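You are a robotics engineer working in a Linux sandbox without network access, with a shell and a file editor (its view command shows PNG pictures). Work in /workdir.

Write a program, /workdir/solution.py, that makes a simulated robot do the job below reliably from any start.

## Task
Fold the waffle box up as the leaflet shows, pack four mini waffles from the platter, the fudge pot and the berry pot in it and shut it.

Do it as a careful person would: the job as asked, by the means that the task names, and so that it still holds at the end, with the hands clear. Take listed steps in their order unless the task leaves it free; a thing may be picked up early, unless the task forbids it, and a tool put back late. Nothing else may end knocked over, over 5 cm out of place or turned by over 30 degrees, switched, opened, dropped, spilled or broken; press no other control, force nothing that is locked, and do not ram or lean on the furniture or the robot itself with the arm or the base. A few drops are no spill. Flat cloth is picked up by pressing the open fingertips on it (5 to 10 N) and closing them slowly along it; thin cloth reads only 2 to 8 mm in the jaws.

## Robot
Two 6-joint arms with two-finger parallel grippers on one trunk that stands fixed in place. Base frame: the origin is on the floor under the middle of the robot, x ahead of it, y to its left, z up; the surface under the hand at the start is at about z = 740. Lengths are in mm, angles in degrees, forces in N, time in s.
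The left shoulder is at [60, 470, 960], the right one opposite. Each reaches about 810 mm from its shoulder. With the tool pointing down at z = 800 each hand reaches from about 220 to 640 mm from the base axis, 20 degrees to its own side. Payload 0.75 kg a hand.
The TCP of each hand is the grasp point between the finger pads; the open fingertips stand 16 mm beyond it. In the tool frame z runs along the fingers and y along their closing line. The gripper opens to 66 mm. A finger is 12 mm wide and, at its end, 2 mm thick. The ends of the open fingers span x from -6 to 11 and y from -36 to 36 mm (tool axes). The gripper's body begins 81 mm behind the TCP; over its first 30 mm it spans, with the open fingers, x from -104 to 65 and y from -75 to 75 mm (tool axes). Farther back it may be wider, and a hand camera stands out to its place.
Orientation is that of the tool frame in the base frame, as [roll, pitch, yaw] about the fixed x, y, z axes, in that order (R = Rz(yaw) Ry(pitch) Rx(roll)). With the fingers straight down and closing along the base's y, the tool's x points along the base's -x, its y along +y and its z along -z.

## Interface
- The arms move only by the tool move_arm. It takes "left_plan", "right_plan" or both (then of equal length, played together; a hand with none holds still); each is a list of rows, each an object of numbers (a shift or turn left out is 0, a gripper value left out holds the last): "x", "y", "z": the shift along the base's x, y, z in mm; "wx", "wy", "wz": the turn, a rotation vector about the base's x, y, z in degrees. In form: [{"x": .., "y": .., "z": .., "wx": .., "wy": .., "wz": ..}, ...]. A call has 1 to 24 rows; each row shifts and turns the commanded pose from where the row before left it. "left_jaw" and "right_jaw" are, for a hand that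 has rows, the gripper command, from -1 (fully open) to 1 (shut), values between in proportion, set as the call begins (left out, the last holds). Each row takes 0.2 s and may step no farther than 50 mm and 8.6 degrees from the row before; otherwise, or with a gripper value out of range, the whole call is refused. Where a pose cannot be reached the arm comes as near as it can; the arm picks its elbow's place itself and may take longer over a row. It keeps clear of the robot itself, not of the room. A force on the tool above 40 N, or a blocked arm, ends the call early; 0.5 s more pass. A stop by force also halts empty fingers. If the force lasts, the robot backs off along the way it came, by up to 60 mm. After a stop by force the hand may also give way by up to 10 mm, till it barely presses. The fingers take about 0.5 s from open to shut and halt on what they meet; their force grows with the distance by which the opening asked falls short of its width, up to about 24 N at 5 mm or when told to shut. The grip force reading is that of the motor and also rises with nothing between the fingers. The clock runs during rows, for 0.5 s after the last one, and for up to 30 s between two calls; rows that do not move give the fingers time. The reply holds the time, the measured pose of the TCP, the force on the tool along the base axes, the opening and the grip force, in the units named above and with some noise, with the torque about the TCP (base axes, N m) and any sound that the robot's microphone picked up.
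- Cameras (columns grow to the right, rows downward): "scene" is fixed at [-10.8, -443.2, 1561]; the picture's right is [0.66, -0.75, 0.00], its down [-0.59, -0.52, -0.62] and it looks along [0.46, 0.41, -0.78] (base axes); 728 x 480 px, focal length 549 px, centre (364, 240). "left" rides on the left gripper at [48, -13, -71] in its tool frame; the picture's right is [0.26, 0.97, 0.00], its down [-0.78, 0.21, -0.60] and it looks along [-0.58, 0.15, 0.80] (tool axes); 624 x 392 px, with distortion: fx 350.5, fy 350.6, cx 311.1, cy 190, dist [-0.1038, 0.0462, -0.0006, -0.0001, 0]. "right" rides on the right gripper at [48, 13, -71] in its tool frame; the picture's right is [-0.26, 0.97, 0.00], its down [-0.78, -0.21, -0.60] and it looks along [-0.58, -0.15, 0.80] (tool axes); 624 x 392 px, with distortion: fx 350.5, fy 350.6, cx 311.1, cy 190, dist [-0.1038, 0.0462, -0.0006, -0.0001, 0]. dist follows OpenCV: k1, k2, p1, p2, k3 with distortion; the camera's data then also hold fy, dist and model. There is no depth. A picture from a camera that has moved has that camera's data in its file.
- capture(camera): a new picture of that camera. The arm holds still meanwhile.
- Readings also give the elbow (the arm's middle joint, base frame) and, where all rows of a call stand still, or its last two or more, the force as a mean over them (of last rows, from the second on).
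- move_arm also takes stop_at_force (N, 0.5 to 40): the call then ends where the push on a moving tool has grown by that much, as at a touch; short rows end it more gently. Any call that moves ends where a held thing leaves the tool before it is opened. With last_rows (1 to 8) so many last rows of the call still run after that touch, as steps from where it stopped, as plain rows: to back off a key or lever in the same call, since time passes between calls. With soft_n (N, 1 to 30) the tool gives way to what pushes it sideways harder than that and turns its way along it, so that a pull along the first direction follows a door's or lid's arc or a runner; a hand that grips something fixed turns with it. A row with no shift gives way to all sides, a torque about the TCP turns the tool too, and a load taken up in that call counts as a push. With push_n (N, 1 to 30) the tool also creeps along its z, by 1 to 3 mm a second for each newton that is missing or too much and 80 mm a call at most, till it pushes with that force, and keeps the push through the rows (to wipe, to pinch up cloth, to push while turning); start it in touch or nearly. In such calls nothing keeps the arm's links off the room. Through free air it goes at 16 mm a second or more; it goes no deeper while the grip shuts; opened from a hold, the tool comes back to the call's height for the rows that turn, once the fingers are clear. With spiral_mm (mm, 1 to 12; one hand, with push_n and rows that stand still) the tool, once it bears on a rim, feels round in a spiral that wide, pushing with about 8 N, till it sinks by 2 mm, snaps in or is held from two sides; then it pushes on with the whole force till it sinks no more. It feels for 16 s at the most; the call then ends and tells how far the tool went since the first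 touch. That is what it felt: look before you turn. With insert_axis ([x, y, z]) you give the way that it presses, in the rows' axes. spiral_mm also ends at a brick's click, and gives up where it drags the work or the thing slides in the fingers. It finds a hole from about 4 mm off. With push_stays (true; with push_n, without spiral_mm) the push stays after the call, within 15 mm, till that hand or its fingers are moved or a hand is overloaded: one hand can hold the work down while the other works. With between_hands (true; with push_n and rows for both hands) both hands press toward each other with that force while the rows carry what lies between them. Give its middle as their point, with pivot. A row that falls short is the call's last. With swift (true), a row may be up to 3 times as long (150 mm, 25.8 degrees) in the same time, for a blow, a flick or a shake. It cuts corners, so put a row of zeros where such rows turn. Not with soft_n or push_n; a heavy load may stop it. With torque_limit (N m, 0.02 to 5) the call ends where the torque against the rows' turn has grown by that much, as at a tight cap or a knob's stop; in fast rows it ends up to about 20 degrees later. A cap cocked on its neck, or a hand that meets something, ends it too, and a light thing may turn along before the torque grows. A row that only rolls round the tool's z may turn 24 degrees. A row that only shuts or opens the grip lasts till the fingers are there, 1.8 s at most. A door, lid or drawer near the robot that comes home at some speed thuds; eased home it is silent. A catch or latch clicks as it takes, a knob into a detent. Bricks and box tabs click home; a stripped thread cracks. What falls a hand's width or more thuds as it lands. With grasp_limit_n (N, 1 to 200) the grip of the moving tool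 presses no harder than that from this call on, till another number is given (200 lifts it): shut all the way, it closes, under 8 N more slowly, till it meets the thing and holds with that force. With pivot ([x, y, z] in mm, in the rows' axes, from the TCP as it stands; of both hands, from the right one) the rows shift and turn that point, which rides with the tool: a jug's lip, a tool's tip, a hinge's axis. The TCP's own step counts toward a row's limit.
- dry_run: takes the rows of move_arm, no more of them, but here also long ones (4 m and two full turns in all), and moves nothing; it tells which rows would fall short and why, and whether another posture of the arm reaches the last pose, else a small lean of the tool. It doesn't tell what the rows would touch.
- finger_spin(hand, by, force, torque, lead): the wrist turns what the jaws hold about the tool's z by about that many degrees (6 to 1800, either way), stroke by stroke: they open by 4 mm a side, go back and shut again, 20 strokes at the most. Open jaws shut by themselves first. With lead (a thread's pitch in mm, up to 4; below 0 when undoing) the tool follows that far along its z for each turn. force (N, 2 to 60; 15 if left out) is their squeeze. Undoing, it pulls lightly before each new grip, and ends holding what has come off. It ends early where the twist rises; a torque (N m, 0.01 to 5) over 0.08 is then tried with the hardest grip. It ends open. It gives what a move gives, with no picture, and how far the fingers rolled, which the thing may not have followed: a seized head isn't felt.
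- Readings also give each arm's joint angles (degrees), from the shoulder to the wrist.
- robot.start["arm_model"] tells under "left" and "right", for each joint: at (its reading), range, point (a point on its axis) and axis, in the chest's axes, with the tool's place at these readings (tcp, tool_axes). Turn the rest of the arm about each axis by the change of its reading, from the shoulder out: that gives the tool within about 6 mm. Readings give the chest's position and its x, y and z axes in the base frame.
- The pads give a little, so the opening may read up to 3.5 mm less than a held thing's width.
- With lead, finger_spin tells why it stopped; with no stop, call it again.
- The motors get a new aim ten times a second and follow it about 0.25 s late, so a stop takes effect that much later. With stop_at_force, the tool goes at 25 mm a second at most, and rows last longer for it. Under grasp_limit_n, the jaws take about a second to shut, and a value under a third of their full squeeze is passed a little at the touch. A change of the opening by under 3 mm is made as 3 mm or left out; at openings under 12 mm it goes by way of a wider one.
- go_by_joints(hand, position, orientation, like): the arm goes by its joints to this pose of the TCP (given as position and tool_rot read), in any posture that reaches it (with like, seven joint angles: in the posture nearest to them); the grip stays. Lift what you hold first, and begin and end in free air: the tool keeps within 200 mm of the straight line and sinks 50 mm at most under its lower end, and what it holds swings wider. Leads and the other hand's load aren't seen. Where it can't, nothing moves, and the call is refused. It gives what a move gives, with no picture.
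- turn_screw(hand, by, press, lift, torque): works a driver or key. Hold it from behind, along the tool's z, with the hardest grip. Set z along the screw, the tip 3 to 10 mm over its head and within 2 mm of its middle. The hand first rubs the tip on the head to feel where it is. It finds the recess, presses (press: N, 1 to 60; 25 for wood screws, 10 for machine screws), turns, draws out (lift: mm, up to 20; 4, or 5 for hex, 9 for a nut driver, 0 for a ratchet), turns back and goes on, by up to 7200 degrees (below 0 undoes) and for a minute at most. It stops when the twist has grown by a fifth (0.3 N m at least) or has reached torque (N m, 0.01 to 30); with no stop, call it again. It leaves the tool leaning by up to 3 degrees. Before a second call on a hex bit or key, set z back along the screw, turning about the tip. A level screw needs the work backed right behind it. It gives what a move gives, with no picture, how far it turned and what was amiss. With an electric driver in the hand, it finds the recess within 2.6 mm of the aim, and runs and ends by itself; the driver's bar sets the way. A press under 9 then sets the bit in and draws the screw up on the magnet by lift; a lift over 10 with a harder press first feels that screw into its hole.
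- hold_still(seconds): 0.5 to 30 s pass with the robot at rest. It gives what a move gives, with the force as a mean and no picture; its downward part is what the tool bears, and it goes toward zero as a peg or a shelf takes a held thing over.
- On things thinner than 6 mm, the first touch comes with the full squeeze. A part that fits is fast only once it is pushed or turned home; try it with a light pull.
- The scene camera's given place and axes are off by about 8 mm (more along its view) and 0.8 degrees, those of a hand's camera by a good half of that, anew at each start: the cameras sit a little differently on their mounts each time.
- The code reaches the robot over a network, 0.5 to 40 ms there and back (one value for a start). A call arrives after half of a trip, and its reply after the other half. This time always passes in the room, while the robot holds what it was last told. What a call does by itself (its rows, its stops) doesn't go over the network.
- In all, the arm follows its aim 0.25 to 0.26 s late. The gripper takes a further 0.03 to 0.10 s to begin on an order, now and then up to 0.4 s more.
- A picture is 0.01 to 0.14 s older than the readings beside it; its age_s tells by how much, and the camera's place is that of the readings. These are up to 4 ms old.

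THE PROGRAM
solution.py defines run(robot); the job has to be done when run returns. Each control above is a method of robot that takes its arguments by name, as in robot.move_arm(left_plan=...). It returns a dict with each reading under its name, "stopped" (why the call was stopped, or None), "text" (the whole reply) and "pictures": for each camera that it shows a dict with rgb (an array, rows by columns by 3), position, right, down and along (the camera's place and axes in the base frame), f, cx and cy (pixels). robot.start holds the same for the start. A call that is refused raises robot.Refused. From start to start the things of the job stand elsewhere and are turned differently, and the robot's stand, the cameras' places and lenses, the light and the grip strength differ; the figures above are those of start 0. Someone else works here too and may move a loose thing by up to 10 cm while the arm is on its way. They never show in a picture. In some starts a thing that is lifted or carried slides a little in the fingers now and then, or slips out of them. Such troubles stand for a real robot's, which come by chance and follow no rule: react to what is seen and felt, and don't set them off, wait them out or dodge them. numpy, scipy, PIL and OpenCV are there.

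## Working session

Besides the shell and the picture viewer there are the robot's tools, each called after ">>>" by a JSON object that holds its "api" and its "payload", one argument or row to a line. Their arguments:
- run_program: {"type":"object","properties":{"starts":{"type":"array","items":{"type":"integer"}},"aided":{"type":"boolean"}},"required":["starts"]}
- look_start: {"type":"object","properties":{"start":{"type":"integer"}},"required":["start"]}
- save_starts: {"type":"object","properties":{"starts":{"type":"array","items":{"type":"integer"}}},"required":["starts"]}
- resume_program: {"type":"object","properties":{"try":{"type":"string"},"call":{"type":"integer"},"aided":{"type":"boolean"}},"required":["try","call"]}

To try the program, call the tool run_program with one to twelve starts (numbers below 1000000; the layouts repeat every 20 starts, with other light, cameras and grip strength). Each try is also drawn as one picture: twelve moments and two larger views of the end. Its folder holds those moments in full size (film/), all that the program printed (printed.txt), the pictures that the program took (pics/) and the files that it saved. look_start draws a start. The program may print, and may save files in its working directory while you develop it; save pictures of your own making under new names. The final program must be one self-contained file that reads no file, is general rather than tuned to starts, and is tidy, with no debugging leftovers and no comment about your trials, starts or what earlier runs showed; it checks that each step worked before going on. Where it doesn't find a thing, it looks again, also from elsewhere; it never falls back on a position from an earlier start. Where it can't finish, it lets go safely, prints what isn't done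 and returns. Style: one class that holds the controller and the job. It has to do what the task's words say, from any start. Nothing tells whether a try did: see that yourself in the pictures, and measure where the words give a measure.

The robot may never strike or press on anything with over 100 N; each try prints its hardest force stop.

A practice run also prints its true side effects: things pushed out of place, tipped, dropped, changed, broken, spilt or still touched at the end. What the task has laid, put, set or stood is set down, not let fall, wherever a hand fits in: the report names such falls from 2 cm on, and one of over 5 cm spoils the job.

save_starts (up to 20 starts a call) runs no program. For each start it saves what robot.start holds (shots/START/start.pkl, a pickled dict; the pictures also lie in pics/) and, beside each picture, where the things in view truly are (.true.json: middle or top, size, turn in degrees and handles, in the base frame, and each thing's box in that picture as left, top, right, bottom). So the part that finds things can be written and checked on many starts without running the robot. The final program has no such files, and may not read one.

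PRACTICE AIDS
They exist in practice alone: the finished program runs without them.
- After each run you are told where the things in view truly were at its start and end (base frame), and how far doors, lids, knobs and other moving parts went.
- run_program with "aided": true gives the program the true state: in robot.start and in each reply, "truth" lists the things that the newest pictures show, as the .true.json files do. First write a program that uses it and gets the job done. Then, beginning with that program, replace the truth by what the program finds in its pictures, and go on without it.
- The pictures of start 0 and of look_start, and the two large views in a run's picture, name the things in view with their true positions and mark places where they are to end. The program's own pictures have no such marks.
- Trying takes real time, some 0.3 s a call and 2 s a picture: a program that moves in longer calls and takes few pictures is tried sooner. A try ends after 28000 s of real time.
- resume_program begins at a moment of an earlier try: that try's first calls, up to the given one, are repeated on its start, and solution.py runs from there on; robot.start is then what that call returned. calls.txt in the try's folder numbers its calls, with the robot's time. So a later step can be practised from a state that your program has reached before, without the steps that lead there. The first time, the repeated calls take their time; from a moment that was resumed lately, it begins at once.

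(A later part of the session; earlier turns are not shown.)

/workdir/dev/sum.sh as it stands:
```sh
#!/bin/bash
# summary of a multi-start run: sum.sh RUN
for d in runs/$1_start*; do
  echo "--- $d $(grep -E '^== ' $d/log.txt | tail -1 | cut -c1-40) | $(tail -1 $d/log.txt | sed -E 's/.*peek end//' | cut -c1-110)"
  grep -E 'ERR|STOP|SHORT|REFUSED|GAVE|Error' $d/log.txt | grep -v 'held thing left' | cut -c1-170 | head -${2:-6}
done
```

>>> {"api": "run_program", "payload": {
  "starts": [0,2,5,12,13,17,18,19,21,24,35,36],
  "aided": true
}}

```text
start 0: the program ran to its end; ended at 1381 s after 735 calls; force stops 0; side effects: wx waffle broken; picture: runs/103_start0/film.png
truly, at the start (base frame, mm): waffle box middle [478.0, 57.0, 741.0], turned 1.0 degrees; mini waffle middle [482.0, -252.0, 758.0], turned -79.0 degrees; waffle box inside top [478.0, 59.0, 743.0], turned 1.0 degrees; mini waffle middle [417.0, -353.0, 758.0], turned -80.0 degrees; mini waffle middle [501.0, -334.0, 758.0], turned -74.0 degrees; mini waffle middle [398.0, -272.0, 758.0], turned -75.0 degrees; fudge pot middle [566.0, -233.0, 764.0], turned -68.0 degrees; berry pot middle [585.0, -315.0, 764.0], turned -88.0 degrees; waffle box left side middle [361.0, 55.0, 741.0], turned to 0.0 degrees (shut 90.0, open 0.0); waffle box left front ear middle [363.0, -67.0, 741.0], turned to -0.0 degrees (shut 90.0, open 0.0); waffle box left back ear middle [359.0, 177.0, 741.0], turned to 0.0 degrees (shut 90.0, open 0.0); waffle box front wall middle [480.0, -65.0, 741.0], turned to -0.0 degrees (shut 90.0, open 0.0); waffle box wall top middle [480.0, -94.0, 741.0], turned to -0.0 degrees (shut 90.0, open 0.0); waffle box back wall middle [476.0, 179.0, 741.0], turned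 to -0.0 degrees (shut 90.0, open 0.0); waffle box inner wall middle [481.0, -123.0, 741.0], turned to 0.0 degrees (shut 90.0, open 0.0); platter middle [490.0, -293.0, 744.0], turned -77.0 degrees
truly, at the end (base frame, mm): waffle box wall top middle [376.0, -119.0, 793.0], turned to 89.8 degrees (shut 90.0, open 0.0); waffle box back wall middle [364.0, 71.0, 767.0], turned to 87.6 degrees (shut 90.0, open 0.0); waffle box front wall middle [376.0, -123.0, 767.0], turned to 89.5 degrees (shut 90.0, open 0.0); waffle box inner wall middle [376.0, -116.0, 767.0], turned to 89.8 degrees (shut 90.0, open 0.0); waffle box lid flap middle [376.0, -111.0, 765.0], turned to 85.0 degrees (shut 90.0, open 0.0); platter middle [490.0, -295.0, 744.0], turned -76.0 degrees; waffle box lid middle [370.0, -19.0, 789.0], turned to 94.3 degrees (shut 90.0, open 0.0); waffle box right lid wing middle [457.0, -16.0, 769.0], turned to 89.6 degrees (shut 90.0, open 0.0); waffle box left lid wing middle [283.0, -28.0, 769.0], turned to 88.9 degrees (shut 90.0, open 0.0); waffle box right side middle [462.0, -20.0, 767.0], turned to 89.6 degrees (shut 90.0, open 0.0); waffle box left side middle [279.0, -32.0, 767.0], turned to 89.8 degrees (shut 90.0, open 0.0); waffle box leaflet middle [749.0, 99.0, 873.0], turned -88.0 degrees
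truly, parts that move: waffle box left side turns from 90 (shut) to 0 (open) degrees: 0 at the start, 0 to 143.5 on the way, 89.8 at the end; waffle box left front ear turns from 90 (shut) to 0 (open) degrees: -0 at the start, -16.5 to 146.2 on the way, 89.6 at the end; waffle box left back ear turns from 90 (shut) to 0 (open) degrees: 0 at the start, -16.8 to 146.4 on the way, 90 at the end; waffle box front wall turns from 90 (shut) to 0 (open) degrees: -0 at the start, -0.2 to 90.6 on the way, 89.5 at the end; waffle box wall top turns from 90 (shut) to 0 (open) degrees: -0 at the start, -0 to 98 on the way, 89.8 at the end; waffle box back wall turns from 90 (shut) to 0 (open) degrees: -0 at the start, -1.6 to 90.5 on the way, 87.6 at the end; waffle box inner wall turns from 90 (shut) to 0 (open) degrees: 0 at the start, -1.5 to 103 on the way, 89.8 at the end; waffle box left lid wing turns from 90 (shut) to 0 (open) degrees: 0 at the start, -1.1 to 149.8 on the way, 88.9 at the end
done

start 2: the program ran to its end; ended at 1399 s after 741 calls; force stops 0; side effects: none; picture: runs/103_start2/film.png
truly, at the start (base frame, mm): waffle box middle [441.0, 104.0, 741.0], turned -8.0 degrees; mini waffle middle [466.0, -248.0, 758.0], turned -94.0 degrees; waffle box inside top [441.0, 106.0, 743.0], turned -8.0 degrees; mini waffle middle [378.0, -329.0, 758.0], turned -95.0 degrees; mini waffle middle [464.0, -332.0, 758.0], turned -89.0 degrees; mini waffle middle [381.0, -245.0, 758.0], turned -90.0 degrees; fudge pot middle [552.0, -251.0, 764.0], turned -83.0 degrees; berry pot middle [550.0, -335.0, 764.0], turned -103.0 degrees; platter middle [464.0, -290.0, 744.0], turned -92.0 degrees; waffle box left front ear middle [307.0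, 0.0, 741.0], turned to -0.0 degrees (shut 90.0, open 0.0); waffle box left side middle [325.0, 121.0, 741.0], turned to 0.0 degrees (shut 90.0, open 0.0); waffle box front wall middle [423.0, -17.0, 741.0], turned to -0.0 degrees (shut 90.0, open 0.0); waffle box wall top middle [419.0, -45.0, 741.0], turned to -0.0 degrees (shut 90.0, open 0.0); waffle box inner wall middle [415.0, -74.0, 741.0], turned to 0.0 degrees (shut 90.0, open 0.0); waffle box left back ear middle [342.0, 241.0, 741.0], turned to 0.0 degrees (shut 90.0, open 0.0); waffle box right front ear middle [539.0, -34.0, 741.0], turned to -0.0 degrees (shut 90.0, open 0.0)
truly, at the end (base frame, mm): waffle box inside top [368.0, -24.0, 743.0], turned 5.0 degrees; waffle box wall top middle [377.0, -119.0, 793.0], turned to 87.4 degrees (shut 90.0, open 0.0); waffle box back wall middle [360.0, 72.0, 767.0], turned to 87.6 degrees (shut 90.0, open 0.0); waffle box front wall middle [377.0, -122.0, 767.0], turned to 89.4 degrees (shut 90.0, open 0.0); waffle box inner wall middle [376.0, -115.0, 768.0], turned to 91.8 degrees (shut 90.0, open 0.0); waffle box lid flap middle [376.0, -110.0, 769.0], turned to 86.4 degrees (shut 90.0, open 0.0); platter middle [464.0, -290.0, 744.0], turned -92.0 degrees; waffle box lid middle [368.0, -18.0, 791.0], turned to 93.3 degrees (shut 90.0, open 0.0); waffle box right lid wing middle [455.0, -14.0, 771.0], turned to 89.6 degrees (shut 90.0, open 0.0); waffle box left lid wing middle [281.0, -29.0, 771.0], turned to 89.5 degrees (shut 90.0, open 0.0); waffle box right side middle [460.0, -17.0, 767.0], turned to 89.4 degrees (shut 90.0, open 0.0); waffle box left side middle [278.0, -34.0, 767.0], turned to 90.7 degrees (shut 90.0, open 0.0); waffle box leaflet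 middle [794.0, 176.0, 873.0], turned -83.0 degrees
truly, parts that move: waffle box left front ear turns from 90 (shut) to 0 (open) degrees: -0 at the start, -18.1 to 147.2 on the way, 89.6 at the end; waffle box left side turns from 90 (shut) to 0 (open) degrees: 0 at the start, 0 to 144.1 on the way, 90.7 at the end; waffle box front wall turns from 90 (shut) to 0 (open) degrees: -0 at the start, -0.2 to 90.6 on the way, 89.4 at the end; waffle box wall top turns from 90 (shut) to 0 (open) degrees: -0 at the start, -0 to 98.4 on the way, 87.4 at the end; waffle box inner wall turns from 90 (shut) to 0 (open) degrees: 0 at the start, -0.7 to 102 on the way, 91.8 at the end; waffle box left back ear turns from 90 (shut) to 0 (open) degrees: 0 at the start, -18.4 to 146.3 on the way, 90 at the end; waffle box right front ear turns from 90 (shut) to 0 (open) degrees: -0 at the start, -19.6 to 146.8 on the way, 89.6 at the end; waffle box left lid wing turns from 90 (shut) to 0 (open) degrees: 0 at the start, -3.1 to 150.5 on the way, 89.5 at the end
done

start 5: the program ran to its end; ended at 1392 s after 742 calls; force stops 0; side effects: none; picture: runs/103_start5/film.png
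truly, at the start (base frame, mm): waffle box middle [456.0, 29.0, 741.0], turned -1.0 degrees; mini waffle middle [456.0, -351.0, 758.0], turned -71.0 degrees; waffle box inside top [457.0, 31.0, 743.0], turned -1.0 degrees; mini waffle middle [433.0, -270.0, 758.0], turned -76.0 degrees; mini waffle middle [373.0, -375.0, 758.0], turned -77.0 degrees; mini waffle middle [350.0, -294.0, 758.0], turned -72.0 degrees; fudge pot middle [516.0, -247.0, 764.0], turned -65.0 degrees; berry pot middle [539.0, -327.0, 764.0], turned -85.0 degrees; waffle box left side middle [339.0, 31.0, 741.0], turned to 0.0 degrees (shut 90.0, open 0.0); waffle box left front ear middle [337.0, -91.0, 741.0], turned to -0.0 degrees (shut 90.0, open 0.0); waffle box front wall middle [454.0, -93.0, 741.0], turned to -0.0 degrees (shut 90.0, open 0.0); waffle box wall top middle [454.0, -122.0, 741.0], turned to -0.0 degrees (shut 90.0, open 0.0); waffle box left back ear middle [342.0, 153.0, 741.0], turned to 0.0 degrees (shut 90.0, open 0.0); platter middle [443.0, -311.0, 744.0], turned -74.0 degrees; waffle box inner wall middle [453.0, -150.0, 741.0], turned to 0.0 degrees (shut 90.0, open 0.0); waffle box back wall middle [459.0, 151.0, 741.0], turned to -0.0 degrees (shut 90.0, open 0.0)
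truly, at the end (base frame, mm): waffle box wall top middle [374.0, -122.0, 793.0], turned to 87.7 degrees (shut 90.0, open 0.0); waffle box back wall middle [360.0, 69.0, 767.0], turned to 87.5 degrees (shut 90.0, open 0.0); waffle box front wall middle [374.0, -125.0, 767.0], turned to 89.4 degrees (shut 90.0, open 0.0); waffle box inner wall middle [374.0, -118.0, 768.0], turned to 91.5 degrees (shut 90.0, open 0.0); waffle box lid flap middle [374.0, -113.0, 771.0], turned to 87.2 degrees (shut 90.0, open 0.0); platter middle [443.0, -311.0, 744.0], turned -74.0 degrees; waffle box lid middle [367.0, -21.0, 792.0], turned to 92.5 degrees (shut 90.0, open 0.0); waffle box right lid wing middle [454.0, -18.0, 772.0], turned to 88.9 degrees (shut 90.0, open 0.0); waffle box left lid wing middle [280.0, -31.0, 772.0], turned to 88.5 degrees (shut 90.0, open 0.0); waffle box right side middle [459.0, -22.0, 767.0], turned to 89.4 degrees (shut 90.0, open 0.0); waffle box left side middle [276.0, -35.0, 767.0], turned to 89.9 degrees (shut 90.0, open 0.0); waffle box leaflet middle [717.0, 25.0, 873.0], turned -91.0 degrees
truly, parts that move: waffle box left side turns from 90 (shut) to 0 (open) degrees: 0 at the start, 0 to 144.2 on the way, 89.9 at the end; waffle box left front ear turns from 90 (shut) to 0 (open) degrees: -0 at the start, -18.5 to 146.5 on the way, 89.6 at the end; waffle box front wall turns from 90 (shut) to 0 (open) degrees: -0 at the start, -0.2 to 90.6 on the way, 89.4 at the end; waffle box wall top turns from 90 (shut) to 0 (open) degrees: -0 at the start, -0 to 98.6 on the way, 87.7 at the end; waffle box left back ear turns from 90 (shut) to 0 (open) degrees: 0 at the start, -18.9 to 147.2 on the way, 89.9 at the end; waffle box inner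 wall turns from 90 (shut) to 0 (open) degrees: 0 at the start, -1.5 to 102.9 on the way, 91.5 at the end; waffle box back wall turns from 90 (shut) to 0 (open) degrees: -0 at the start, -0.4 to 90.5 on the way, 87.5 at the end; waffle box left lid wing turns from 90 (shut) to 0 (open) degrees: 0 at the start, -1.2 to 149.1 on the way, 88.5 at the end
done

start 12: the program ran to its end; ended at 1350 s after 706 calls; force stops 0; side effects: wx waffle broken; picture: runs/103_start12/film.png
truly, at the start (base frame, mm): waffle box middle [449.0, 68.0, 741.0], turned -27.0 degrees; mini waffle middle [426.0, -326.0, 758.0], turned -93.0 degrees; waffle box inside top [449.0, 70.0, 743.0], turned -27.0 degrees; mini waffle middle [341.0, -316.0, 758.0], turned -99.0 degrees; mini waffle middle [350.0, -233.0, 758.0], turned -94.0 degrees; mini waffle middle [435.0, -242.0, 758.0], turned -98.0 degrees; fudge pot middle [521.0, -252.0, 764.0], turned -87.0 degrees; berry pot middle [512.0, -335.0, 764.0], turned -107.0 degrees; platter middle [430.0, -284.0, 744.0], turned -96.0 degrees; waffle box left front ear middle [288.0, 13.0, 741.0], turned to -0.0 degrees (shut 90.0, open 0.0); waffle box left side middle [345.0, 122.0, 741.0], turned to 0.0 degrees (shut 90.0, open 0.0); waffle box front wall middle [393.0, -41.0, 741.0], turned to -0.0 degrees (shut 90.0, open 0.0); waffle box wall top middle [379.0, -66.0, 741.0], turned to -0.0 degrees (shut 90.0, open 0.0); waffle box inner wall middle [366.0, -92.0, 741.0], turned to 0.0 degrees (shut 90.0, open 0.0); waffle box right front ear middle [496.0, -94.0, 741.0], turned to -0.0 degrees (shut 90.0, open 0.0); waffle box left back ear middle [400.0, 230.0, 741.0], turned to 0.0 degrees (shut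 90.0, open 0.0)
truly, at the end (base frame, mm): waffle box inside top [374.0, -27.0, 743.0], turned 4.0 degrees; waffle box wall top middle [381.0, -122.0, 793.0], turned to 87.3 degrees (shut 90.0, open 0.0); waffle box back wall middle [368.0, 68.0, 767.0], turned to 87.6 degrees (shut 90.0, open 0.0); platter middle [430.0, -284.0, 744.0], turned -96.0 degrees; waffle box front wall middle [381.0, -126.0, 767.0], turned to 89.4 degrees (shut 90.0, open 0.0); waffle box inner wall middle [380.0, -119.0, 768.0], turned to 91.9 degrees (shut 90.0, open 0.0); waffle box lid flap middle [380.0, -114.0, 768.0], turned to 86.4 degrees (shut 90.0, open 0.0); waffle box lid middle [374.0, -22.0, 791.0], turned to 93.4 degrees (shut 90.0, open 0.0); waffle box right lid wing middle [461.0, -19.0, 771.0], turned to 89.8 degrees (shut 90.0, open 0.0); waffle box left lid wing middle [287.0, -31.0, 771.0], turned to 89.2 degrees (shut 90.0, open 0.0); waffle box right side middle [466.0, -23.0, 767.0], turned to 89.5 degrees (shut 90.0, open 0.0); waffle box left side middle [283.0, -35.0, 767.0], turned to 90.3 degrees (shut 90.0, open 0.0)
truly, parts that move: waffle box left front ear turns from 90 (shut) to 0 (open) degrees: -0 at the start, -17.2 to 146.5 on the way, 89.6 at the end; waffle box left side turns from 90 (shut) to 0 (open) degrees: 0 at the start, 0 to 143.7 on the way, 90.3 at the end; waffle box front wall turns from 90 (shut) to 0 (open) degrees: -0 at the start, -0.2 to 90.7 on the way, 89.4 at the end; waffle box wall top turns from 90 (shut) to 0 (open) degrees: -0 at the start, -0 to 98.5 on the way, 87.3 at the end; waffle box inner wall turns from 90 (shut) to 0 (open) degrees: 0 at the start, -1.5 to 103.2 on the way, 91.9 at the end; waffle box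 right front ear turns from 90 (shut) to 0 (open) degrees: -0 at the start, -14.9 to 146.9 on the way, 89.7 at the end; waffle box left back ear turns from 90 (shut) to 0 (open) degrees: 0 at the start, -17.5 to 145.9 on the way, 90 at the end; waffle box left lid wing turns from 90 (shut) to 0 (open) degrees: 0 at the start, -0.9 to 150 on the way, 89.2 at the end
done

start 13: the program ran to its end; ended at 1378 s after 735 calls; force stops 0; side effects: none; picture: runs/103_start13/film.png
truly, at the start (base frame, mm): waffle box middle [448.0, 97.0, 741.0], turned -8.0 degrees; mini waffle middle [378.0, -224.0, 758.0], turned -106.0 degrees; waffle box inside top [449.0, 99.0, 743.0], turned -8.0 degrees; mini waffle middle [460.0, -250.0, 758.0], turned -110.0 degrees; mini waffle middle [352.0, -304.0, 758.0], turned -111.0 degrees; mini waffle middle [434.0, -330.0, 758.0], turned -105.0 degrees; fudge pot middle [542.0, -277.0, 764.0], turned -99.0 degrees; berry pot middle [516.0, -357.0, 764.0], turned -119.0 degrees; waffle box left front ear middle [316.0, -9.0, 741.0], turned to -0.0 degrees (shut 90.0, open 0.0); waffle box front wall middle [432.0, -24.0, 741.0], turned to -0.0 degrees (shut 90.0, open 0.0); waffle box wall top middle [429.0, -53.0, 741.0], turned to -0.0 degrees (shut 90.0, open 0.0); waffle box inner wall middle [425.0, -81.0, 741.0], turned to 0.0 degrees (shut 90.0, open 0.0); waffle box left side middle [332.0, 112.0, 741.0], turned to 0.0 degrees (shut 90.0, open 0.0); platter middle [446.0, -290.0, 744.0], turned -108.0 degrees; waffle box right front ear middle [548.0, -40.0, 741.0], turned to -0.0 degrees (shut 90.0, open 0.0); waffle box right side middle [565.0, 81.0, 741.0], turned to 0.0 degrees (shut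 90.0, open 0.0)
truly, at the end (base frame, mm): waffle box wall top middle [376.0, -122.0, 793.0], turned to 88.7 degrees (shut 90.0, open 0.0); waffle box front wall middle [376.0, -125.0, 767.0], turned to 89.4 degrees (shut 90.0, open 0.0); waffle box inner wall middle [375.0, -118.0, 768.0], turned to 90.5 degrees (shut 90.0, open 0.0); waffle box lid flap middle [375.0, -113.0, 769.0], turned to 86.5 degrees (shut 90.0, open 0.0); platter middle [446.0, -290.0, 744.0], turned -108.0 degrees; waffle box lid middle [368.0, -21.0, 791.0], turned to 93.3 degrees (shut 90.0, open 0.0); waffle box right side middle [460.0, -21.0, 767.0], turned to 90.3 degrees (shut 90.0, open 0.0); waffle box right lid wing middle [455.0, -18.0, 771.0], turned to 89.3 degrees (shut 90.0, open 0.0); waffle box left lid wing middle [281.0, -31.0, 771.0], turned to 89.2 degrees (shut 90.0, open 0.0); waffle box left side middle [278.0, -35.0, 767.0], turned to 90.2 degrees (shut 90.0, open 0.0); waffle box back wall middle [361.0, 69.0, 767.0], turned to 87.6 degrees (shut 90.0, open 0.0)
truly, parts that move: waffle box left front ear turns from 90 (shut) to 0 (open) degrees: -0 at the start, -18.4 to 146.4 on the way, 89.6 at the end; waffle box front wall turns from 90 (shut) to 0 (open) degrees: -0 at the start, -0.2 to 90.7 on the way, 89.4 at the end; waffle box wall top turns from 90 (shut) to 0 (open) degrees: -0 at the start, -0 to 98.5 on the way, 88.7 at the end; waffle box inner wall turns from 90 (shut) to 0 (open) degrees: 0 at the start, -1.5 to 109.4 on the way, 90.5 at the end; waffle box left side turns from 90 (shut) to 0 (open) degrees: 0 at the start, 0 to 144.2 on the way, 90.2 at the end; waffle box right front ear turns from 90 (shut) to 0 (open) degrees: -0 at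 the start, -19.5 to 146.7 on the way, 89.6 at the end; waffle box right side turns from 90 (shut) to 0 (open) degrees: 0 at the start, 0 to 144.6 on the way, 90.3 at the end; waffle box left lid wing turns from 90 (shut) to 0 (open) degrees: 0 at the start, -0.8 to 150.3 on the way, 89.2 at the end
While trying to shut the box: the lid does not stay down.
done

start 17: the program ran to its end; ended at 227 s after 123 calls; force stops 0; side effects: none; picture: runs/103_start17/film.png
truly, at the start (base frame, mm): waffle box middle [410.0, 70.0, 741.0], turned 1.0 degrees; mini waffle middle [436.0, -335.0, 758.0], turned -104.0 degrees; waffle box inside top [410.0, 72.0, 743.0], turned 1.0 degrees; mini waffle middle [379.0, -229.0, 758.0], turned -105.0 degrees; mini waffle middle [461.0, -254.0, 758.0], turned -109.0 degrees; mini waffle middle [354.0, -309.0, 758.0], turned -110.0 degrees; fudge pot middle [543.0, -280.0, 764.0], turned -98.0 degrees; berry pot middle [518.0, -360.0, 764.0], turned -118.0 degrees; platter middle [448.0, -294.0, 744.0], turned -107.0 degrees; waffle box left front ear middle [295.0, -55.0, 741.0], turned to -0.0 degrees (shut 90.0, open 0.0); waffle box left side middle [293.0, 68.0, 741.0], turned to 0.0 degrees (shut 90.0, open 0.0); waffle box front wall middle [412.0, -52.0, 741.0], turned to -0.0 degrees (shut 90.0, open 0.0); waffle box wall top middle [413.0, -81.0, 741.0], turned to -0.0 degrees (shut 90.0, open 0.0); waffle box inner wall middle [413.0, -110.0, 741.0], turned to 0.0 degrees (shut 90.0, open 0.0); waffle box left back ear middle [291.0, 189.0, 741.0], turned to 0.0 degrees (shut 90.0, open 0.0); waffle box back wall middle [407.0, 192.0, 741.0], turned to -0.0 degrees (shut 90.0, open 0.0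)
truly, at the end (base frame, mm): waffle box middle [410.0, 70.0, 741.0], turned 1.0 degrees; mini waffle middle [436.0, -335.0, 758.0], turned -104.0 degrees; waffle box inside top [410.0, 72.0, 743.0], turned 1.0 degrees; mini waffle middle [379.0, -229.0, 758.0], turned -105.0 degrees; mini waffle middle [461.0, -254.0, 758.0], turned -109.0 degrees; mini waffle middle [354.0, -309.0, 758.0], turned -110.0 degrees; fudge pot middle [543.0, -280.0, 764.0], turned -98.0 degrees; berry pot middle [518.0, -360.0, 764.0], turned -118.0 degrees; waffle box lid flap middle [403.0, 422.0, 741.0], turned to 0.0 degrees (shut 90.0, open 0.0); waffle box left lid wing middle [298.0, 311.0, 741.0], turned to 0.0 degrees (shut 90.0, open 0.0); waffle box lid middle [405.0, 309.0, 741.0], turned to 0.0 degrees (shut 90.0, open 0.0); platter middle [448.0, -294.0, 744.0], turned -107.0 degrees; waffle box right lid wing middle [512.0, 315.0, 741.0], turned to 0.0 degrees (shut 90.0, open 0.0); waffle box left back ear middle [291.0, 189.0, 741.0], turned to 0.0 degrees (shut 90.0, open 0.0); waffle box back wall middle [407.0, 192.0, 741.0], turned to -0.0 degrees (shut 90.0, open 0.0); waffle box right back ear middle [524.0, 194.0, 741.0], turned to 0.0 degrees (shut 90.0, open 0.0)
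truly, parts that move: waffle box left front ear turns from 90 (shut) to 0 (open) degrees: -0 at the start, -0 to -0 on the way, -0 at the end; waffle box left side turns from 90 (shut) to 0 (open) degrees: 0 at the start, 0 to 0 on the way, 0 at the end; waffle box front wall turns from 90 (shut) to 0 (open) degrees: -0 at the start, -0 to -0 on the way, -0 at the end; waffle box wall top turns from 90 (shut) to 0 (open) degrees: -0 at the start, -0 to -0 on the way, -0 at the end; waffle box inner wall turns from 90 (shut) to 0 (open) degrees: 0 at the start, 0 to 0 on the way, 0 at the end; waffle box left back ear turns from 90 (shut) to 0 (open) degrees: 0 at the start, 0 to 0 on the way, 0 at the end; waffle box back wall turns from 90 (shut) to 0 (open) degrees: -0 at the start, -0 to -0 on the way, -0 at the end; waffle box lid flap turns from 90 (shut) to 0 (open) degrees: 0 at the start, 0 to 0 on the way, 0 at the end
While trying to find the blank: the right camera does not see the table.
While trying to find the blank: the right camera does not see the table.
While trying to find the blank: the right camera does not see the table.
While trying to find the blank: the right camera does not see the table.
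GAVE UP 0 find the blank

start 18: the program ran to its end; ended at 1504 s after 812 calls; force stops 0; side effects: none; picture: runs/103_start18/film.png
truly, at the start (base frame, mm): waffle box middle [483.0, 41.0, 741.0], turned -2.0 degrees; mini waffle middle [468.0, -339.0, 758.0], turned -79.0 degrees; waffle box inside top [483.0, 43.0, 743.0], turned -2.0 degrees; mini waffle middle [455.0, -256.0, 758.0], turned -84.0 degrees; mini waffle middle [370.0, -268.0, 758.0], turned -80.0 degrees; mini waffle middle [383.0, -351.0, 758.0], turned -85.0 degrees; fudge pot middle [541.0, -243.0, 764.0], turned -73.0 degrees; berry pot middle [553.0, -326.0, 764.0], turned -93.0 degrees; waffle box left side middle [366.0, 45.0, 741.0], turned to 0.0 degrees (shut 90.0, open 0.0); waffle box left front ear middle [362.0, -78.0, 741.0], turned to -0.0 degrees (shut 90.0, open 0.0); waffle box front wall middle [479.0, -81.0, 741.0], turned to -0.0 degrees (shut 90.0, open 0.0); waffle box left back ear middle [369.0, 166.0, 741.0], turned to 0.0 degrees (shut 90.0, open 0.0); waffle box wall top middle [479.0, -110.0, 741.0], turned to -0.0 degrees (shut 90.0, open 0.0); waffle box inner wall middle [478.0, -138.0, 741.0], turned to 0.0 degrees (shut 90.0, open 0.0); waffle box back wall middle [486.0, 163.0, 741.0], turned to -0.0 degrees (shut 90.0, open 0.0); platter middle [461.0, -297.0, 744.0], turned -82.0 degrees
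truly, at the end (base frame, mm): waffle box middle [366.0, -34.0, 741.0], turned 4.0 degrees; waffle box wall top middle [373.0, -128.0, 793.0], turned to 89.0 degrees (shut 90.0, open 0.0); waffle box front wall middle [373.0, -131.0, 767.0], turned to 89.4 degrees (shut 90.0, open 0.0); waffle box inner wall middle [373.0, -124.0, 768.0], turned to 90.2 degrees (shut 90.0, open 0.0); waffle box lid flap middle [373.0, -119.0, 771.0], turned to 87.2 degrees (shut 90.0, open 0.0); waffle box back wall middle [358.0, 63.0, 767.0], turned to 87.5 degrees (shut 90.0, open 0.0); platter middle [461.0, -297.0, 744.0], turned -82.0 degrees; waffle box lid middle [365.0, -27.0, 793.0], turned to 92.5 degrees (shut 90.0, open 0.0); waffle box right lid wing middle [452.0, -24.0, 772.0], turned to 90.0 degrees (shut 90.0, open 0.0); waffle box left lid wing middle [279.0, -38.0, 772.0], turned to 89.8 degrees (shut 90.0, open 0.0); waffle box right side middle [457.0, -27.0, 767.0], turned to 89.9 degrees (shut 90.0, open 0.0); waffle box left side middle [275.0, -42.0, 767.0], turned to 90.0 degrees (shut 90.0, open 0.0); waffle box leaflet middle [801.0, -51.0, 873.0], turned -93.0 degrees
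truly, parts that move: waffle box left side turns from 90 (shut) to 0 (open) degrees: 0 at the start, 0 to 143.5 on the way, 90 at the end; waffle box left front ear turns from 90 (shut) to 0 (open) degrees: -0 at the start, -16.7 to 145.7 on the way, 89.6 at the end; waffle box front wall turns from 90 (shut) to 0 (open) degrees: -0 at the start, -0.2 to 90.7 on the way, 89.4 at the end; waffle box left back ear turns from 90 (shut) to 0 (open) degrees: 0 at the start, -17 to 147.4 on the way, 90.1 at the end; waffle box wall top turns from 90 (shut) to 0 (open) degrees: -0 at the start, -0 to 97.8 on the way, 89 at the end; waffle box inner wall turns from 90 (shut) to 0 (open) degrees: 0 at the start, -1.5 to 104 on the way, 90.2 at the end; waffle box back wall turns from 90 (shut) to 0 (open) degrees: -0 at the start, -0.7 to 90.5 on the way, 87.5 at the end; waffle box left lid wing turns from 90 (shut) to 0 (open) degrees: 0 at the start, -1.5 to 150.9 on the way, 89.8 at the end
While trying to fold the far side up: the far side does not lift off the table.
done

start 19: the program ran to its end; ended at 1217 s after 610 calls; force stops 0; side effects: mini waffle was let fall 3 cm into its place; picture: runs/103_start19/film.png
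truly, at the start (base frame, mm): waffle box middle [451.0, 22.0, 741.0], turned -5.0 degrees; mini waffle middle [465.0, -320.0, 758.0], turned -80.0 degrees; waffle box inside top [451.0, 23.0, 743.0], turned -5.0 degrees; mini waffle middle [379.0, -331.0, 758.0], turned -86.0 degrees; mini waffle middle [455.0, -237.0, 758.0], turned -85.0 degrees; mini waffle middle [369.0, -247.0, 758.0], turned -81.0 degrees; fudge pot middle [540.0, -227.0, 764.0], turned -74.0 degrees; berry pot middle [550.0, -310.0, 764.0], turned -94.0 degrees; waffle box left side middle [334.0, 31.0, 741.0], turned to 0.0 degrees (shut 90.0, open 0.0); waffle box left front ear middle [325.0, -91.0, 741.0], turned to -0.0 degrees (shut 90.0, open 0.0); waffle box left back ear middle [344.0, 153.0, 741.0], turned to 0.0 degrees (shut 90.0, open 0.0); waffle box front wall middle [441.0, -100.0, 741.0], turned to -0.0 degrees (shut 90.0, open 0.0); waffle box wall top middle [439.0, -129.0, 741.0], turned to -0.0 degrees (shut 90.0, open 0.0); waffle box inner wall middle [437.0, -157.0, 741.0], turned to 0.0 degrees (shut 90.0, open 0.0); waffle box back wall middle [461.0, 144.0, 741.0], turned to -0.0 degrees (shut 90.0, open 0.0); waffle box right side middle [568.0, 12.0, 741.0], turned to 0.0 degrees (shut 90.0, open 0.0)
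truly, at the end (base frame, mm): waffle box middle [372.0, 151.0, 741.0], turned 12.0 degrees; mini waffle middle [416.0, 192.0, 753.0], turned -79.0 degrees; waffle box inside top [372.0, 152.0, 743.0], turned 12.0 degrees; mini waffle middle [432.0, 33.0, 750.0], turned -82.0 degrees; mini waffle middle [455.0, -237.0, 758.0], turned -85.0 degrees; fudge pot middle [540.0, -227.0, 764.0], turned -74.0 degrees; berry pot middle [550.0, -310.0, 764.0], turned -94.0 degrees; mini waffle middle [465.0, -320.0, 758.0], turned -80.0 degrees; waffle box lid flap middle [313.0, 435.0, 892.0], turned to 60.9 degrees (shut 90.0, open 0.0); waffle box right lid wing middle [415.0, 371.0, 839.0], turned to 90.4 degrees (shut 90.0, open 0.0); waffle box lid middle [329.0, 361.0, 821.0], turned to -1.4 degrees (shut 90.0, open 0.0); waffle box left lid wing middle [245.0, 336.0, 839.0], turned to 89.7 degrees (shut 90.0, open 0.0); waffle box back wall middle [348.0, 266.0, 756.0], turned to 34.6 degrees (shut 90.0, open 0.0); waffle box right back ear middle [415.0, 256.0, 767.0], turned to 88.1 degrees (shut 90.0, open 0.0); waffle box left back ear middle [291.0, 231.0, 767.0], turned to 87.3 degrees (shut 90.0, open 0.0); platter middle [459.0, -279.0, 744.0], turned -83.0 degrees
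truly, parts that move: waffle box left side turns from 90 (shut) to 0 (open) degrees: 0 at the start, 0 to 144.4 on the way, 90.4 at the end; waffle box left front ear turns from 90 (shut) to 0 (open) degrees: -0 at the start, -19.1 to 147.1 on the way, 89.6 at the end; waffle box left back ear turns from 90 (shut) to 0 (open) degrees: 0 at the start, -19.5 to 146.6 on the way, 87.3 at the end; waffle box front wall turns from 90 (shut) to 0 (open) degrees: -0 at the start, -0.2 to 90.6 on the way, 89.4 at the end; waffle box wall top turns from 90 (shut) to 0 (open) degrees: -0 at the start, -0 to 97.4 on the way, 87.8 at the end; waffle box inner wall turns from 90 (shut) to 0 (open) degrees: 0 at the start, -1.5 to 108.8 on the way, 91.4 at the end; waffle box back wall turns from 90 (shut) to 0 (open) degrees: -0 at the start, -0.7 to 36.5 on the way, 34.6 at the end; waffle box right side turns from 90 (shut) to 0 (open) degrees: 0 at the start, 0 to 145.4 on the way, 90 at the end
While trying to pack the waffles and the pots: a pose is beyond the right arm's reach.
While trying to pack the waffles and the pots: a pose is beyond the right arm's reach.
While trying to pack the waffles and the pots: a pose is beyond the right arm's reach.
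While trying to pack the waffles and the pots: a pose is beyond the right arm's reach.
GAVE UP 13 pack the waffles and the pots

start 21: the program ran to its end; ended at 1405 s after 734 calls; force stops 0; side effects: none; picture: runs/103_start21/film.png
truly, at the start (base frame, mm): waffle box middle [486.0, 53.0, 741.0], turned -7.0 degrees; mini waffle middle [416.0, -368.0, 758.0], turned -79.0 degrees; waffle box inside top [486.0, 55.0, 743.0], turned -7.0 degrees; mini waffle middle [479.0, -266.0, 758.0], turned -78.0 degrees; mini waffle middle [499.0, -348.0, 758.0], turned -73.0 degrees; mini waffle middle [395.0, -287.0, 758.0], turned -74.0 degrees; fudge pot middle [562.0, -245.0, 764.0], turned -67.0 degrees; berry pot middle [582.0, -327.0, 764.0], turned -87.0 degrees; waffle box left side middle [369.0, 66.0, 741.0], turned to 0.0 degrees (shut 90.0, open 0.0); waffle box left front ear middle [355.0, -55.0, 741.0], turned to -0.0 degrees (shut 90.0, open 0.0); platter middle [488.0, -307.0, 744.0], turned -76.0 degrees; waffle box left back ear middle [383.0, 187.0, 741.0], turned to 0.0 degrees (shut 90.0, open 0.0); waffle box front wall middle [472.0, -69.0, 741.0], turned to -0.0 degrees (shut 90.0, open 0.0); waffle box wall top middle [468.0, -97.0, 741.0], turned to -0.0 degrees (shut 90.0, open 0.0); waffle box inner wall middle [465.0, -126.0, 741.0], turned to 0.0 degrees (shut 90.0, open 0.0); waffle box back wall middle [500.0, 174.0, 741.0], turned to -0.0 degrees (shut 90.0, open 0.0)
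truly, at the end (base frame, mm): waffle box wall top middle [378.0, -124.0, 793.0], turned to 86.8 degrees (shut 90.0, open 0.0); waffle box front wall middle [378.0, -128.0, 767.0], turned to 89.4 degrees (shut 90.0, open 0.0); waffle box back wall middle [367.0, 66.0, 767.0], turned to 87.5 degrees (shut 90.0, open 0.0); waffle box inner wall middle [378.0, -121.0, 768.0], turned to 92.4 degrees (shut 90.0, open 0.0); waffle box lid flap middle [378.0, -116.0, 771.0], turned to 87.1 degrees (shut 90.0, open 0.0); platter middle [488.0, -307.0, 744.0], turned -76.0 degrees; waffle box lid middle [372.0, -24.0, 792.0], turned to 92.5 degrees (shut 90.0, open 0.0); waffle box right lid wing middle [459.0, -22.0, 772.0], turned to 89.5 degrees (shut 90.0, open 0.0); waffle box left lid wing middle [285.0, -33.0, 772.0], turned to 89.4 degrees (shut 90.0, open 0.0); waffle box right side middle [464.0, -25.0, 767.0], turned to 89.7 degrees (shut 90.0, open 0.0); waffle box left side middle [281.0, -37.0, 767.0], turned to 90.2 degrees (shut 90.0, open 0.0); waffle box leaflet middle [797.0, 85.0, 873.0], turned -85.0 degrees
truly, parts that move: waffle box left side turns from 90 (shut) to 0 (open) degrees: 0 at the start, 0 to 144.5 on the way, 90.2 at the end; waffle box left front ear turns from 90 (shut) to 0 (open) degrees: -0 at the start, -19.3 to 145.6 on the way, 89.6 at the end; waffle box left back ear turns from 90 (shut) to 0 (open) degrees: 0 at the start, -19.6 to 146.7 on the way, 90 at the end; waffle box front wall turns from 90 (shut) to 0 (open) degrees: -0 at the start, -0.2 to 90.5 on the way, 89.4 at the end; waffle box wall top turns from 90 (shut) to 0 (open) degrees: -0 at the start, -0 to 97.5 on the way, 86.8 at the end; waffle box inner wall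 turns from 90 (shut) to 0 (open) degrees: 0 at the start, -0.3 to 109.3 on the way, 92.4 at the end; waffle box back wall turns from 90 (shut) to 0 (open) degrees: -0 at the start, -0.9 to 90.5 on the way, 87.5 at the end; waffle box left lid wing turns from 90 (shut) to 0 (open) degrees: 0 at the start, -1.8 to 150.7 on the way, 89.4 at the end
done

start 24: the program ran to its end; ended at 1370 s after 750 calls; force stops 0; side effects: none; picture: runs/103_start24/film.png
truly, at the start (base frame, mm): waffle box middle [448.0, 82.0, 741.0], turned -8.0 degrees; mini waffle middle [487.0, -230.0, 758.0], turned -98.0 degrees; waffle box inside top [448.0, 83.0, 743.0], turned -8.0 degrees; mini waffle middle [393.0, -305.0, 758.0], turned -99.0 degrees; mini waffle middle [401.0, -221.0, 758.0], turned -94.0 degrees; mini waffle middle [479.0, -313.0, 758.0], turned -93.0 degrees; fudge pot middle [573.0, -238.0, 764.0], turned -87.0 degrees; berry pot middle [564.0, -322.0, 764.0], turned -107.0 degrees; waffle box left front ear middle [314.0, -22.0, 741.0], turned to -0.0 degrees (shut 90.0, open 0.0); waffle box left side middle [332.0, 99.0, 741.0], turned to 0.0 degrees (shut 90.0, open 0.0); waffle box front wall middle [430.0, -39.0, 741.0], turned to -0.0 degrees (shut 90.0, open 0.0); waffle box wall top middle [426.0, -68.0, 741.0], turned to -0.0 degrees (shut 90.0, open 0.0); waffle box inner wall middle [421.0, -96.0, 741.0], turned to 0.0 degrees (shut 90.0, open 0.0); platter middle [482.0, -271.0, 744.0], turned -96.0 degrees; waffle box left back ear middle [350.0, 219.0, 741.0], turned to 0.0 degrees (shut 90.0, open 0.0); waffle box back wall middle [466.0, 203.0, 741.0], turned to -0.0 degrees (shut 90.0, open 0.0)
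truly, at the end (base frame, mm): waffle box wall top middle [376.0, -122.0, 793.0], turned to 88.7 degrees (shut 90.0, open 0.0); waffle box front wall middle [377.0, -126.0, 767.0], turned to 89.4 degrees (shut 90.0, open 0.0); waffle box back wall middle [367.0, 69.0, 767.0], turned to 87.5 degrees (shut 90.0, open 0.0); waffle box inner wall middle [376.0, -119.0, 768.0], turned to 90.5 degrees (shut 90.0, open 0.0); waffle box lid flap middle [376.0, -114.0, 772.0], turned to 87.2 degrees (shut 90.0, open 0.0); platter middle [482.0, -271.0, 744.0], turned -96.0 degrees; waffle box lid middle [371.0, -22.0, 793.0], turned to 92.4 degrees (shut 90.0, open 0.0); waffle box right lid wing middle [459.0, -21.0, 772.0], turned to 89.1 degrees (shut 90.0, open 0.0); waffle box left lid wing middle [284.0, -30.0, 772.0], turned to 88.8 degrees (shut 90.0, open 0.0); waffle box right side middle [463.0, -24.0, 767.0], turned to 89.3 degrees (shut 90.0, open 0.0); waffle box left side middle [280.0, -34.0, 767.0], turned to 89.8 degrees (shut 90.0, open 0.0); waffle box leaflet middle [730.0, 71.0, 873.0], turned -84.0 degrees
truly, parts that move: waffle box left front ear turns from 90 (shut) to 0 (open) degrees: -0 at the start, -15.3 to 147.4 on the way, 89.6 at the end; waffle box left side turns from 90 (shut) to 0 (open) degrees: 0 at the start, 0 to 143.3 on the way, 89.8 at the end; waffle box front wall turns from 90 (shut) to 0 (open) degrees: -0 at the start, -0.2 to 90.8 on the way, 89.4 at the end; waffle box wall top turns from 90 (shut) to 0 (open) degrees: -0 at the start, -0 to 97 on the way, 88.7 at the end; waffle box inner wall turns from 90 (shut) to 0 (open) degrees: 0 at the start, -0.9 to 104.4 on the way, 90.5 at the end; waffle box left back ear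 turns from 90 (shut) to 0 (open) degrees: 0 at the start, -16.2 to 146.6 on the way, 90 at the end; waffle box back wall turns from 90 (shut) to 0 (open) degrees: -0 at the start, -1 to 90.5 on the way, 87.5 at the end; waffle box left lid wing turns from 90 (shut) to 0 (open) degrees: 0 at the start, -2.2 to 149.3 on the way, 88.8 at the end
done

start 35: the program ran to its end; ended at 1339 s after 719 calls; force stops 0; side effects: none; picture: runs/103_start35/film.png
truly, at the start (base frame, mm): waffle box middle [442.0, 75.0, 741.0], turned 2.0 degrees; mini waffle middle [392.0, -329.0, 758.0], turned -98.0 degrees; waffle box inside top [442.0, 77.0, 743.0], turned 2.0 degrees; mini waffle middle [477.0, -337.0, 758.0], turned -92.0 degrees; mini waffle middle [399.0, -245.0, 758.0], turned -93.0 degrees; mini waffle middle [485.0, -253.0, 758.0], turned -97.0 degrees; fudge pot middle [571.0, -261.0, 764.0], turned -86.0 degrees; berry pot middle [563.0, -345.0, 764.0], turned -106.0 degrees; platter middle [480.0, -295.0, 744.0], turned -95.0 degrees; waffle box left front ear middle [330.0, -52.0, 741.0], turned to -0.0 degrees (shut 90.0, open 0.0); waffle box left side middle [325.0, 70.0, 741.0], turned to 0.0 degrees (shut 90.0, open 0.0); waffle box inner wall middle [449.0, -105.0, 741.0], turned to 0.0 degrees (shut 90.0, open 0.0); waffle box front wall middle [446.0, -47.0, 741.0], turned to -0.0 degrees (shut 90.0, open 0.0); waffle box wall top middle [448.0, -76.0, 741.0], turned to -0.0 degrees (shut 90.0, open 0.0); waffle box left back ear middle [320.0, 192.0, 741.0], turned to 0.0 degrees (shut 90.0, open 0.0); waffle box back wall middle [437.0, 197.0, 741.0], turned to -0.0 degrees (shut 90.0, open 0.0)
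truly, at the end (base frame, mm): waffle box wall top middle [365.0, -129.0, 793.0], turned to 84.8 degrees (shut 90.0, open 0.0); waffle box back wall middle [353.0, 62.0, 767.0], turned to 87.5 degrees (shut 90.0, open 0.0); waffle box front wall middle [365.0, -132.0, 767.0], turned to 89.5 degrees (shut 90.0, open 0.0); waffle box inner wall middle [365.0, -125.0, 768.0], turned to 94.3 degrees (shut 90.0, open 0.0); waffle box lid flap middle [364.0, -120.0, 771.0], turned to 87.2 degrees (shut 90.0, open 0.0); platter middle [480.0, -295.0, 744.0], turned -95.0 degrees; waffle box lid middle [358.0, -28.0, 792.0], turned to 92.5 degrees (shut 90.0, open 0.0); waffle box right lid wing middle [446.0, -26.0, 772.0], turned to 89.4 degrees (shut 90.0, open 0.0); waffle box left lid wing middle [272.0, -37.0, 772.0], turned to 89.5 degrees (shut 90.0, open 0.0); waffle box right side middle [450.0, -29.0, 767.0], turned to 90.0 degrees (shut 90.0, open 0.0); waffle box left side middle [268.0, -41.0, 767.0], turned to 90.3 degrees (shut 90.0, open 0.0); waffle box leaflet middle [781.0, 83.0, 873.0], turned -81.0 degrees
truly, parts that move: waffle box left front ear turns from 90 (shut) to 0 (open) degrees: -0 at the start, -19.3 to 147.1 on the way, 89.6 at the end; waffle box left side turns from 90 (shut) to 0 (open) degrees: 0 at the start, 0 to 144.5 on the way, 90.3 at the end; waffle box inner wall turns from 90 (shut) to 0 (open) degrees: 0 at the start, -0.4 to 109 on the way, 94.3 at the end; waffle box front wall turns from 90 (shut) to 0 (open) degrees: -0 at the start, -0.2 to 90.5 on the way, 89.5 at the end; waffle box wall top turns from 90 (shut) to 0 (open) degrees: -0 at the start, -0 to 97.5 on the way, 84.8 at the end; waffle box left back ear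 turns from 90 (shut) to 0 (open) degrees: 0 at the start, -19.7 to 146.5 on the way, 90.1 at the end; waffle box back wall turns from 90 (shut) to 0 (open) degrees: -0 at the start, -0.8 to 90.5 on the way, 87.5 at the end; waffle box left lid wing turns from 90 (shut) to 0 (open) degrees: 0 at the start, 0 to 150.7 on the way, 89.5 at the end
done

start 36: the program ran to its end; ended at 55 s after 47 calls; force stops 0; side effects: none; picture: runs/103_start36/film.png
truly, at the start (base frame, mm): waffle box middle [414.0, 75.0, 741.0], turned -21.0 degrees; mini waffle middle [528.0, -243.0, 758.0], turned -101.0 degrees; waffle box inside top [415.0, 76.0, 743.0], turned -21.0 degrees; mini waffle middle [443.0, -230.0, 758.0], turned -97.0 degrees; mini waffle middle [431.0, -313.0, 758.0], turned -102.0 degrees; mini waffle middle [516.0, -326.0, 758.0], turned -96.0 degrees; fudge pot middle [613.0, -256.0, 764.0], turned -90.0 degrees; berry pot middle [601.0, -339.0, 764.0], turned -110.0 degrees; waffle box front wall middle [370.0, -39.0, 741.0], turned to -0.0 degrees (shut 90.0, open 0.0); waffle box wall top middle [359.0, -66.0, 741.0], turned to -0.0 degrees (shut 90.0, open 0.0); waffle box left front ear middle [261.0, 3.0, 741.0], turned to -0.0 degrees (shut 90.0, open 0.0); waffle box inner wall middle [349.0, -93.0, 741.0], turned to 0.0 degrees (shut 90.0, open 0.0); waffle box left side middle [305.0, 117.0, 741.0], turned to 0.0 degrees (shut 90.0, open 0.0); waffle box right front ear middle [479.0, -82.0, 741.0], turned to -0.0 degrees (shut 90.0, open 0.0); waffle box right side middle [523.0, 32.0, 741.0], turned to 0.0 degrees (shut 90.0, open 0.0); waffle box back wall middle [459.0, 188.0, 741.0], turned to -0.0 degrees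 (shut 90.0, open 0.0)
truly, at the end (base frame, mm): waffle box middle [414.0, 75.0, 741.0], turned -21.0 degrees; mini waffle middle [528.0, -243.0, 758.0], turned -101.0 degrees; waffle box inside top [415.0, 76.0, 743.0], turned -21.0 degrees; mini waffle middle [443.0, -230.0, 758.0], turned -97.0 degrees; mini waffle middle [431.0, -313.0, 758.0], turned -102.0 degrees; mini waffle middle [516.0, -326.0, 758.0], turned -96.0 degrees; fudge pot middle [613.0, -256.0, 764.0], turned -90.0 degrees; berry pot middle [601.0, -339.0, 764.0], turned -110.0 degrees; waffle box left lid wing middle [403.0, 340.0, 741.0], turned to 0.0 degrees (shut 90.0, open 0.0); waffle box left back ear middle [350.0, 231.0, 741.0], turned to 0.0 degrees (shut 90.0, open 0.0); waffle box lid middle [501.0, 297.0, 741.0], turned to 0.0 degrees (shut 90.0, open 0.0); waffle box lid flap middle [542.0, 402.0, 741.0], turned to 0.0 degrees (shut 90.0, open 0.0); platter middle [521.0, -285.0, 744.0], turned -99.0 degrees; waffle box back wall middle [459.0, 188.0, 741.0], turned to -0.0 degrees (shut 90.0, open 0.0); waffle box left side middle [305.0, 117.0, 741.0], turned to 0.0 degrees (shut 90.0, open 0.0); waffle box right lid wing middle [602.0, 262.0, 741.0], turned to 0.0 degrees (shut 90.0, open 0.0)
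truly, parts that move: waffle box front wall turns from 90 (shut) to 0 (open) degrees: -0 at the start, -0 to -0 on the way, -0 at the end; waffle box wall top turns from 90 (shut) to 0 (open) degrees: -0 at the start, -0 to -0 on the way, -0 at the end; waffle box left front ear turns from 90 (shut) to 0 (open) degrees: -0 at the start, -0 to -0 on the way, -0 at the end; waffle box inner wall turns from 90 (shut) to 0 (open) degrees: 0 at the start, 0 to 0 on the way, 0 at the end; waffle box left side turns from 90 (shut) to 0 (open) degrees: 0 at the start, 0 to 0 on the way, 0 at the end; waffle box right front ear turns from 90 (shut) to 0 (open) degrees: -0 at the start, -0 to -0 on the way, -0 at the end; waffle box right side turns from 90 (shut) to 0 (open) degrees: 0 at the start, 0 to 0 on the way, 0 at the end; waffle box back wall turns from 90 (shut) to 0 (open) degrees: -0 at the start, -0 to -0 on the way, -0 at the end
While trying to find the blank: the scene camera does not see the table.
While trying to find the blank: the scene camera does not see the table.
While trying to find the blank: the scene camera does not see the table.
While trying to find the blank: the scene camera does not see the table.
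GAVE UP 0 find the blank
```

```bash
cd /workdir; dev/sum.sh 103
```

```text
--- runs/103_start0 == 15 #734 end |  None N=90 F=90 Nw=89 Fw=90 flap=85 fw=90 top=90 in=90 bw=88 lid=94
--- runs/103_start12 == 15 #705 end |  None N=90 F=90 Nw=89 Fw=90 flap=86 fw=89 top=87 in=92 bw=88 lid=93
--- runs/103_start13 == 15 #734 end |  None N=90 F=90 Nw=89 Fw=89 flap=86 fw=89 top=89 in=90 bw=88 lid=93
ERR shut:1599 the lid does not stay down
--- runs/103_start17 == 0 #2 t4 find the blank |  ([410.0, 70.0], 1.0, 0) 
ERR calibrate:1726 calibrate:983 picture:1700 picture:933 the right camera does not see the table
ERR calibrate:1726 calibrate:983 picture:1700 picture:933 the right camera does not see the table
ERR calibrate:1726 calibrate:983 picture:1700 picture:933 the right camera does not see the table
ERR calibrate:1726 calibrate:983 picture:1700 picture:933 the right camera does not see the table
GAVE UP
--- runs/103_start18 == 15 #811 end |  ([366.0, -34.0], 4.0, 0) N=90 F=90 Nw=90 Fw=90 flap=87 fw=89 top=89 in=90 bw=88 lid=92
ERR fold_side:1202 crease:1119 the far side does not lift off the table
--- runs/103_start19 == 13 #502 t1091 pack the waffles and th |  ([372.0, 151.0], 12.0, 0) Nbe=87 Fbe=88 Nw=90 Fw=90 flap=61 bw=35
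ERR pack:1519 put_down:1766 put_down:1495 move:877 follow:868 joints_for:121 a pose is beyond the right arm's reach
ERR pack:1508 leave_tray_at:1105 bring_tray:1091 hold_tray:1082 approach:1003 swing:885 joints_at:881 joints_for:121 a pose is beyond the right arm's reach
ERR pack:1508 leave_tray_at:1105 bring_tray:1091 hold_tray:1082 approach:1003 swing:885 joints_at:881 joints_for:121 a pose is beyond the right arm's reach
ERR pack:1508 leave_tray_at:1105 bring_tray:1091 hold_tray:1082 approach:1003 swing:885 joints_at:881 joints_for:121 a pose is beyond the right arm's reach
GAVE UP
--- runs/103_start2 == 15 #740 end |  None N=91 F=89 Nw=90 Fw=90 flap=86 fw=89 top=87 in=92 bw=88 lid=93
--- runs/103_start21 == 15 #733 end |  None N=90 F=90 Nw=89 Fw=90 flap=87 fw=89 top=87 in=92 bw=88 lid=92
--- runs/103_start24 == 15 #749 end |  None N=90 F=89 Nw=89 Fw=89 flap=87 fw=89 top=89 in=90 bw=88 lid=92
--- runs/103_start35 == 15 #718 end |  None N=90 F=90 Nw=90 Fw=89 flap=87 fw=90 top=85 in=94 bw=88 lid=92
--- runs/103_start36 == 0 #2 t4 find the blank |  ([414.0, 75.0], -21.0, 0) 
ERR calibrate:1726 calibrate:973 picture:1700 picture:933 the scene camera does not see the table
ERR calibrate:1726 calibrate:973 picture:1700 picture:933 the scene camera does not see the table
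ERR calibrate:1726 calibrate:973 picture:1700 picture:933 the scene camera does not see the table
ERR calibrate:1726 calibrate:973 picture:1700 picture:933 the scene camera does not see the table
GAVE UP
--- runs/103_start5 == 15 #741 end |  None N=90 F=89 Nw=88 Fw=89 flap=87 fw=89 top=88 in=92 bw=88 lid=92
```

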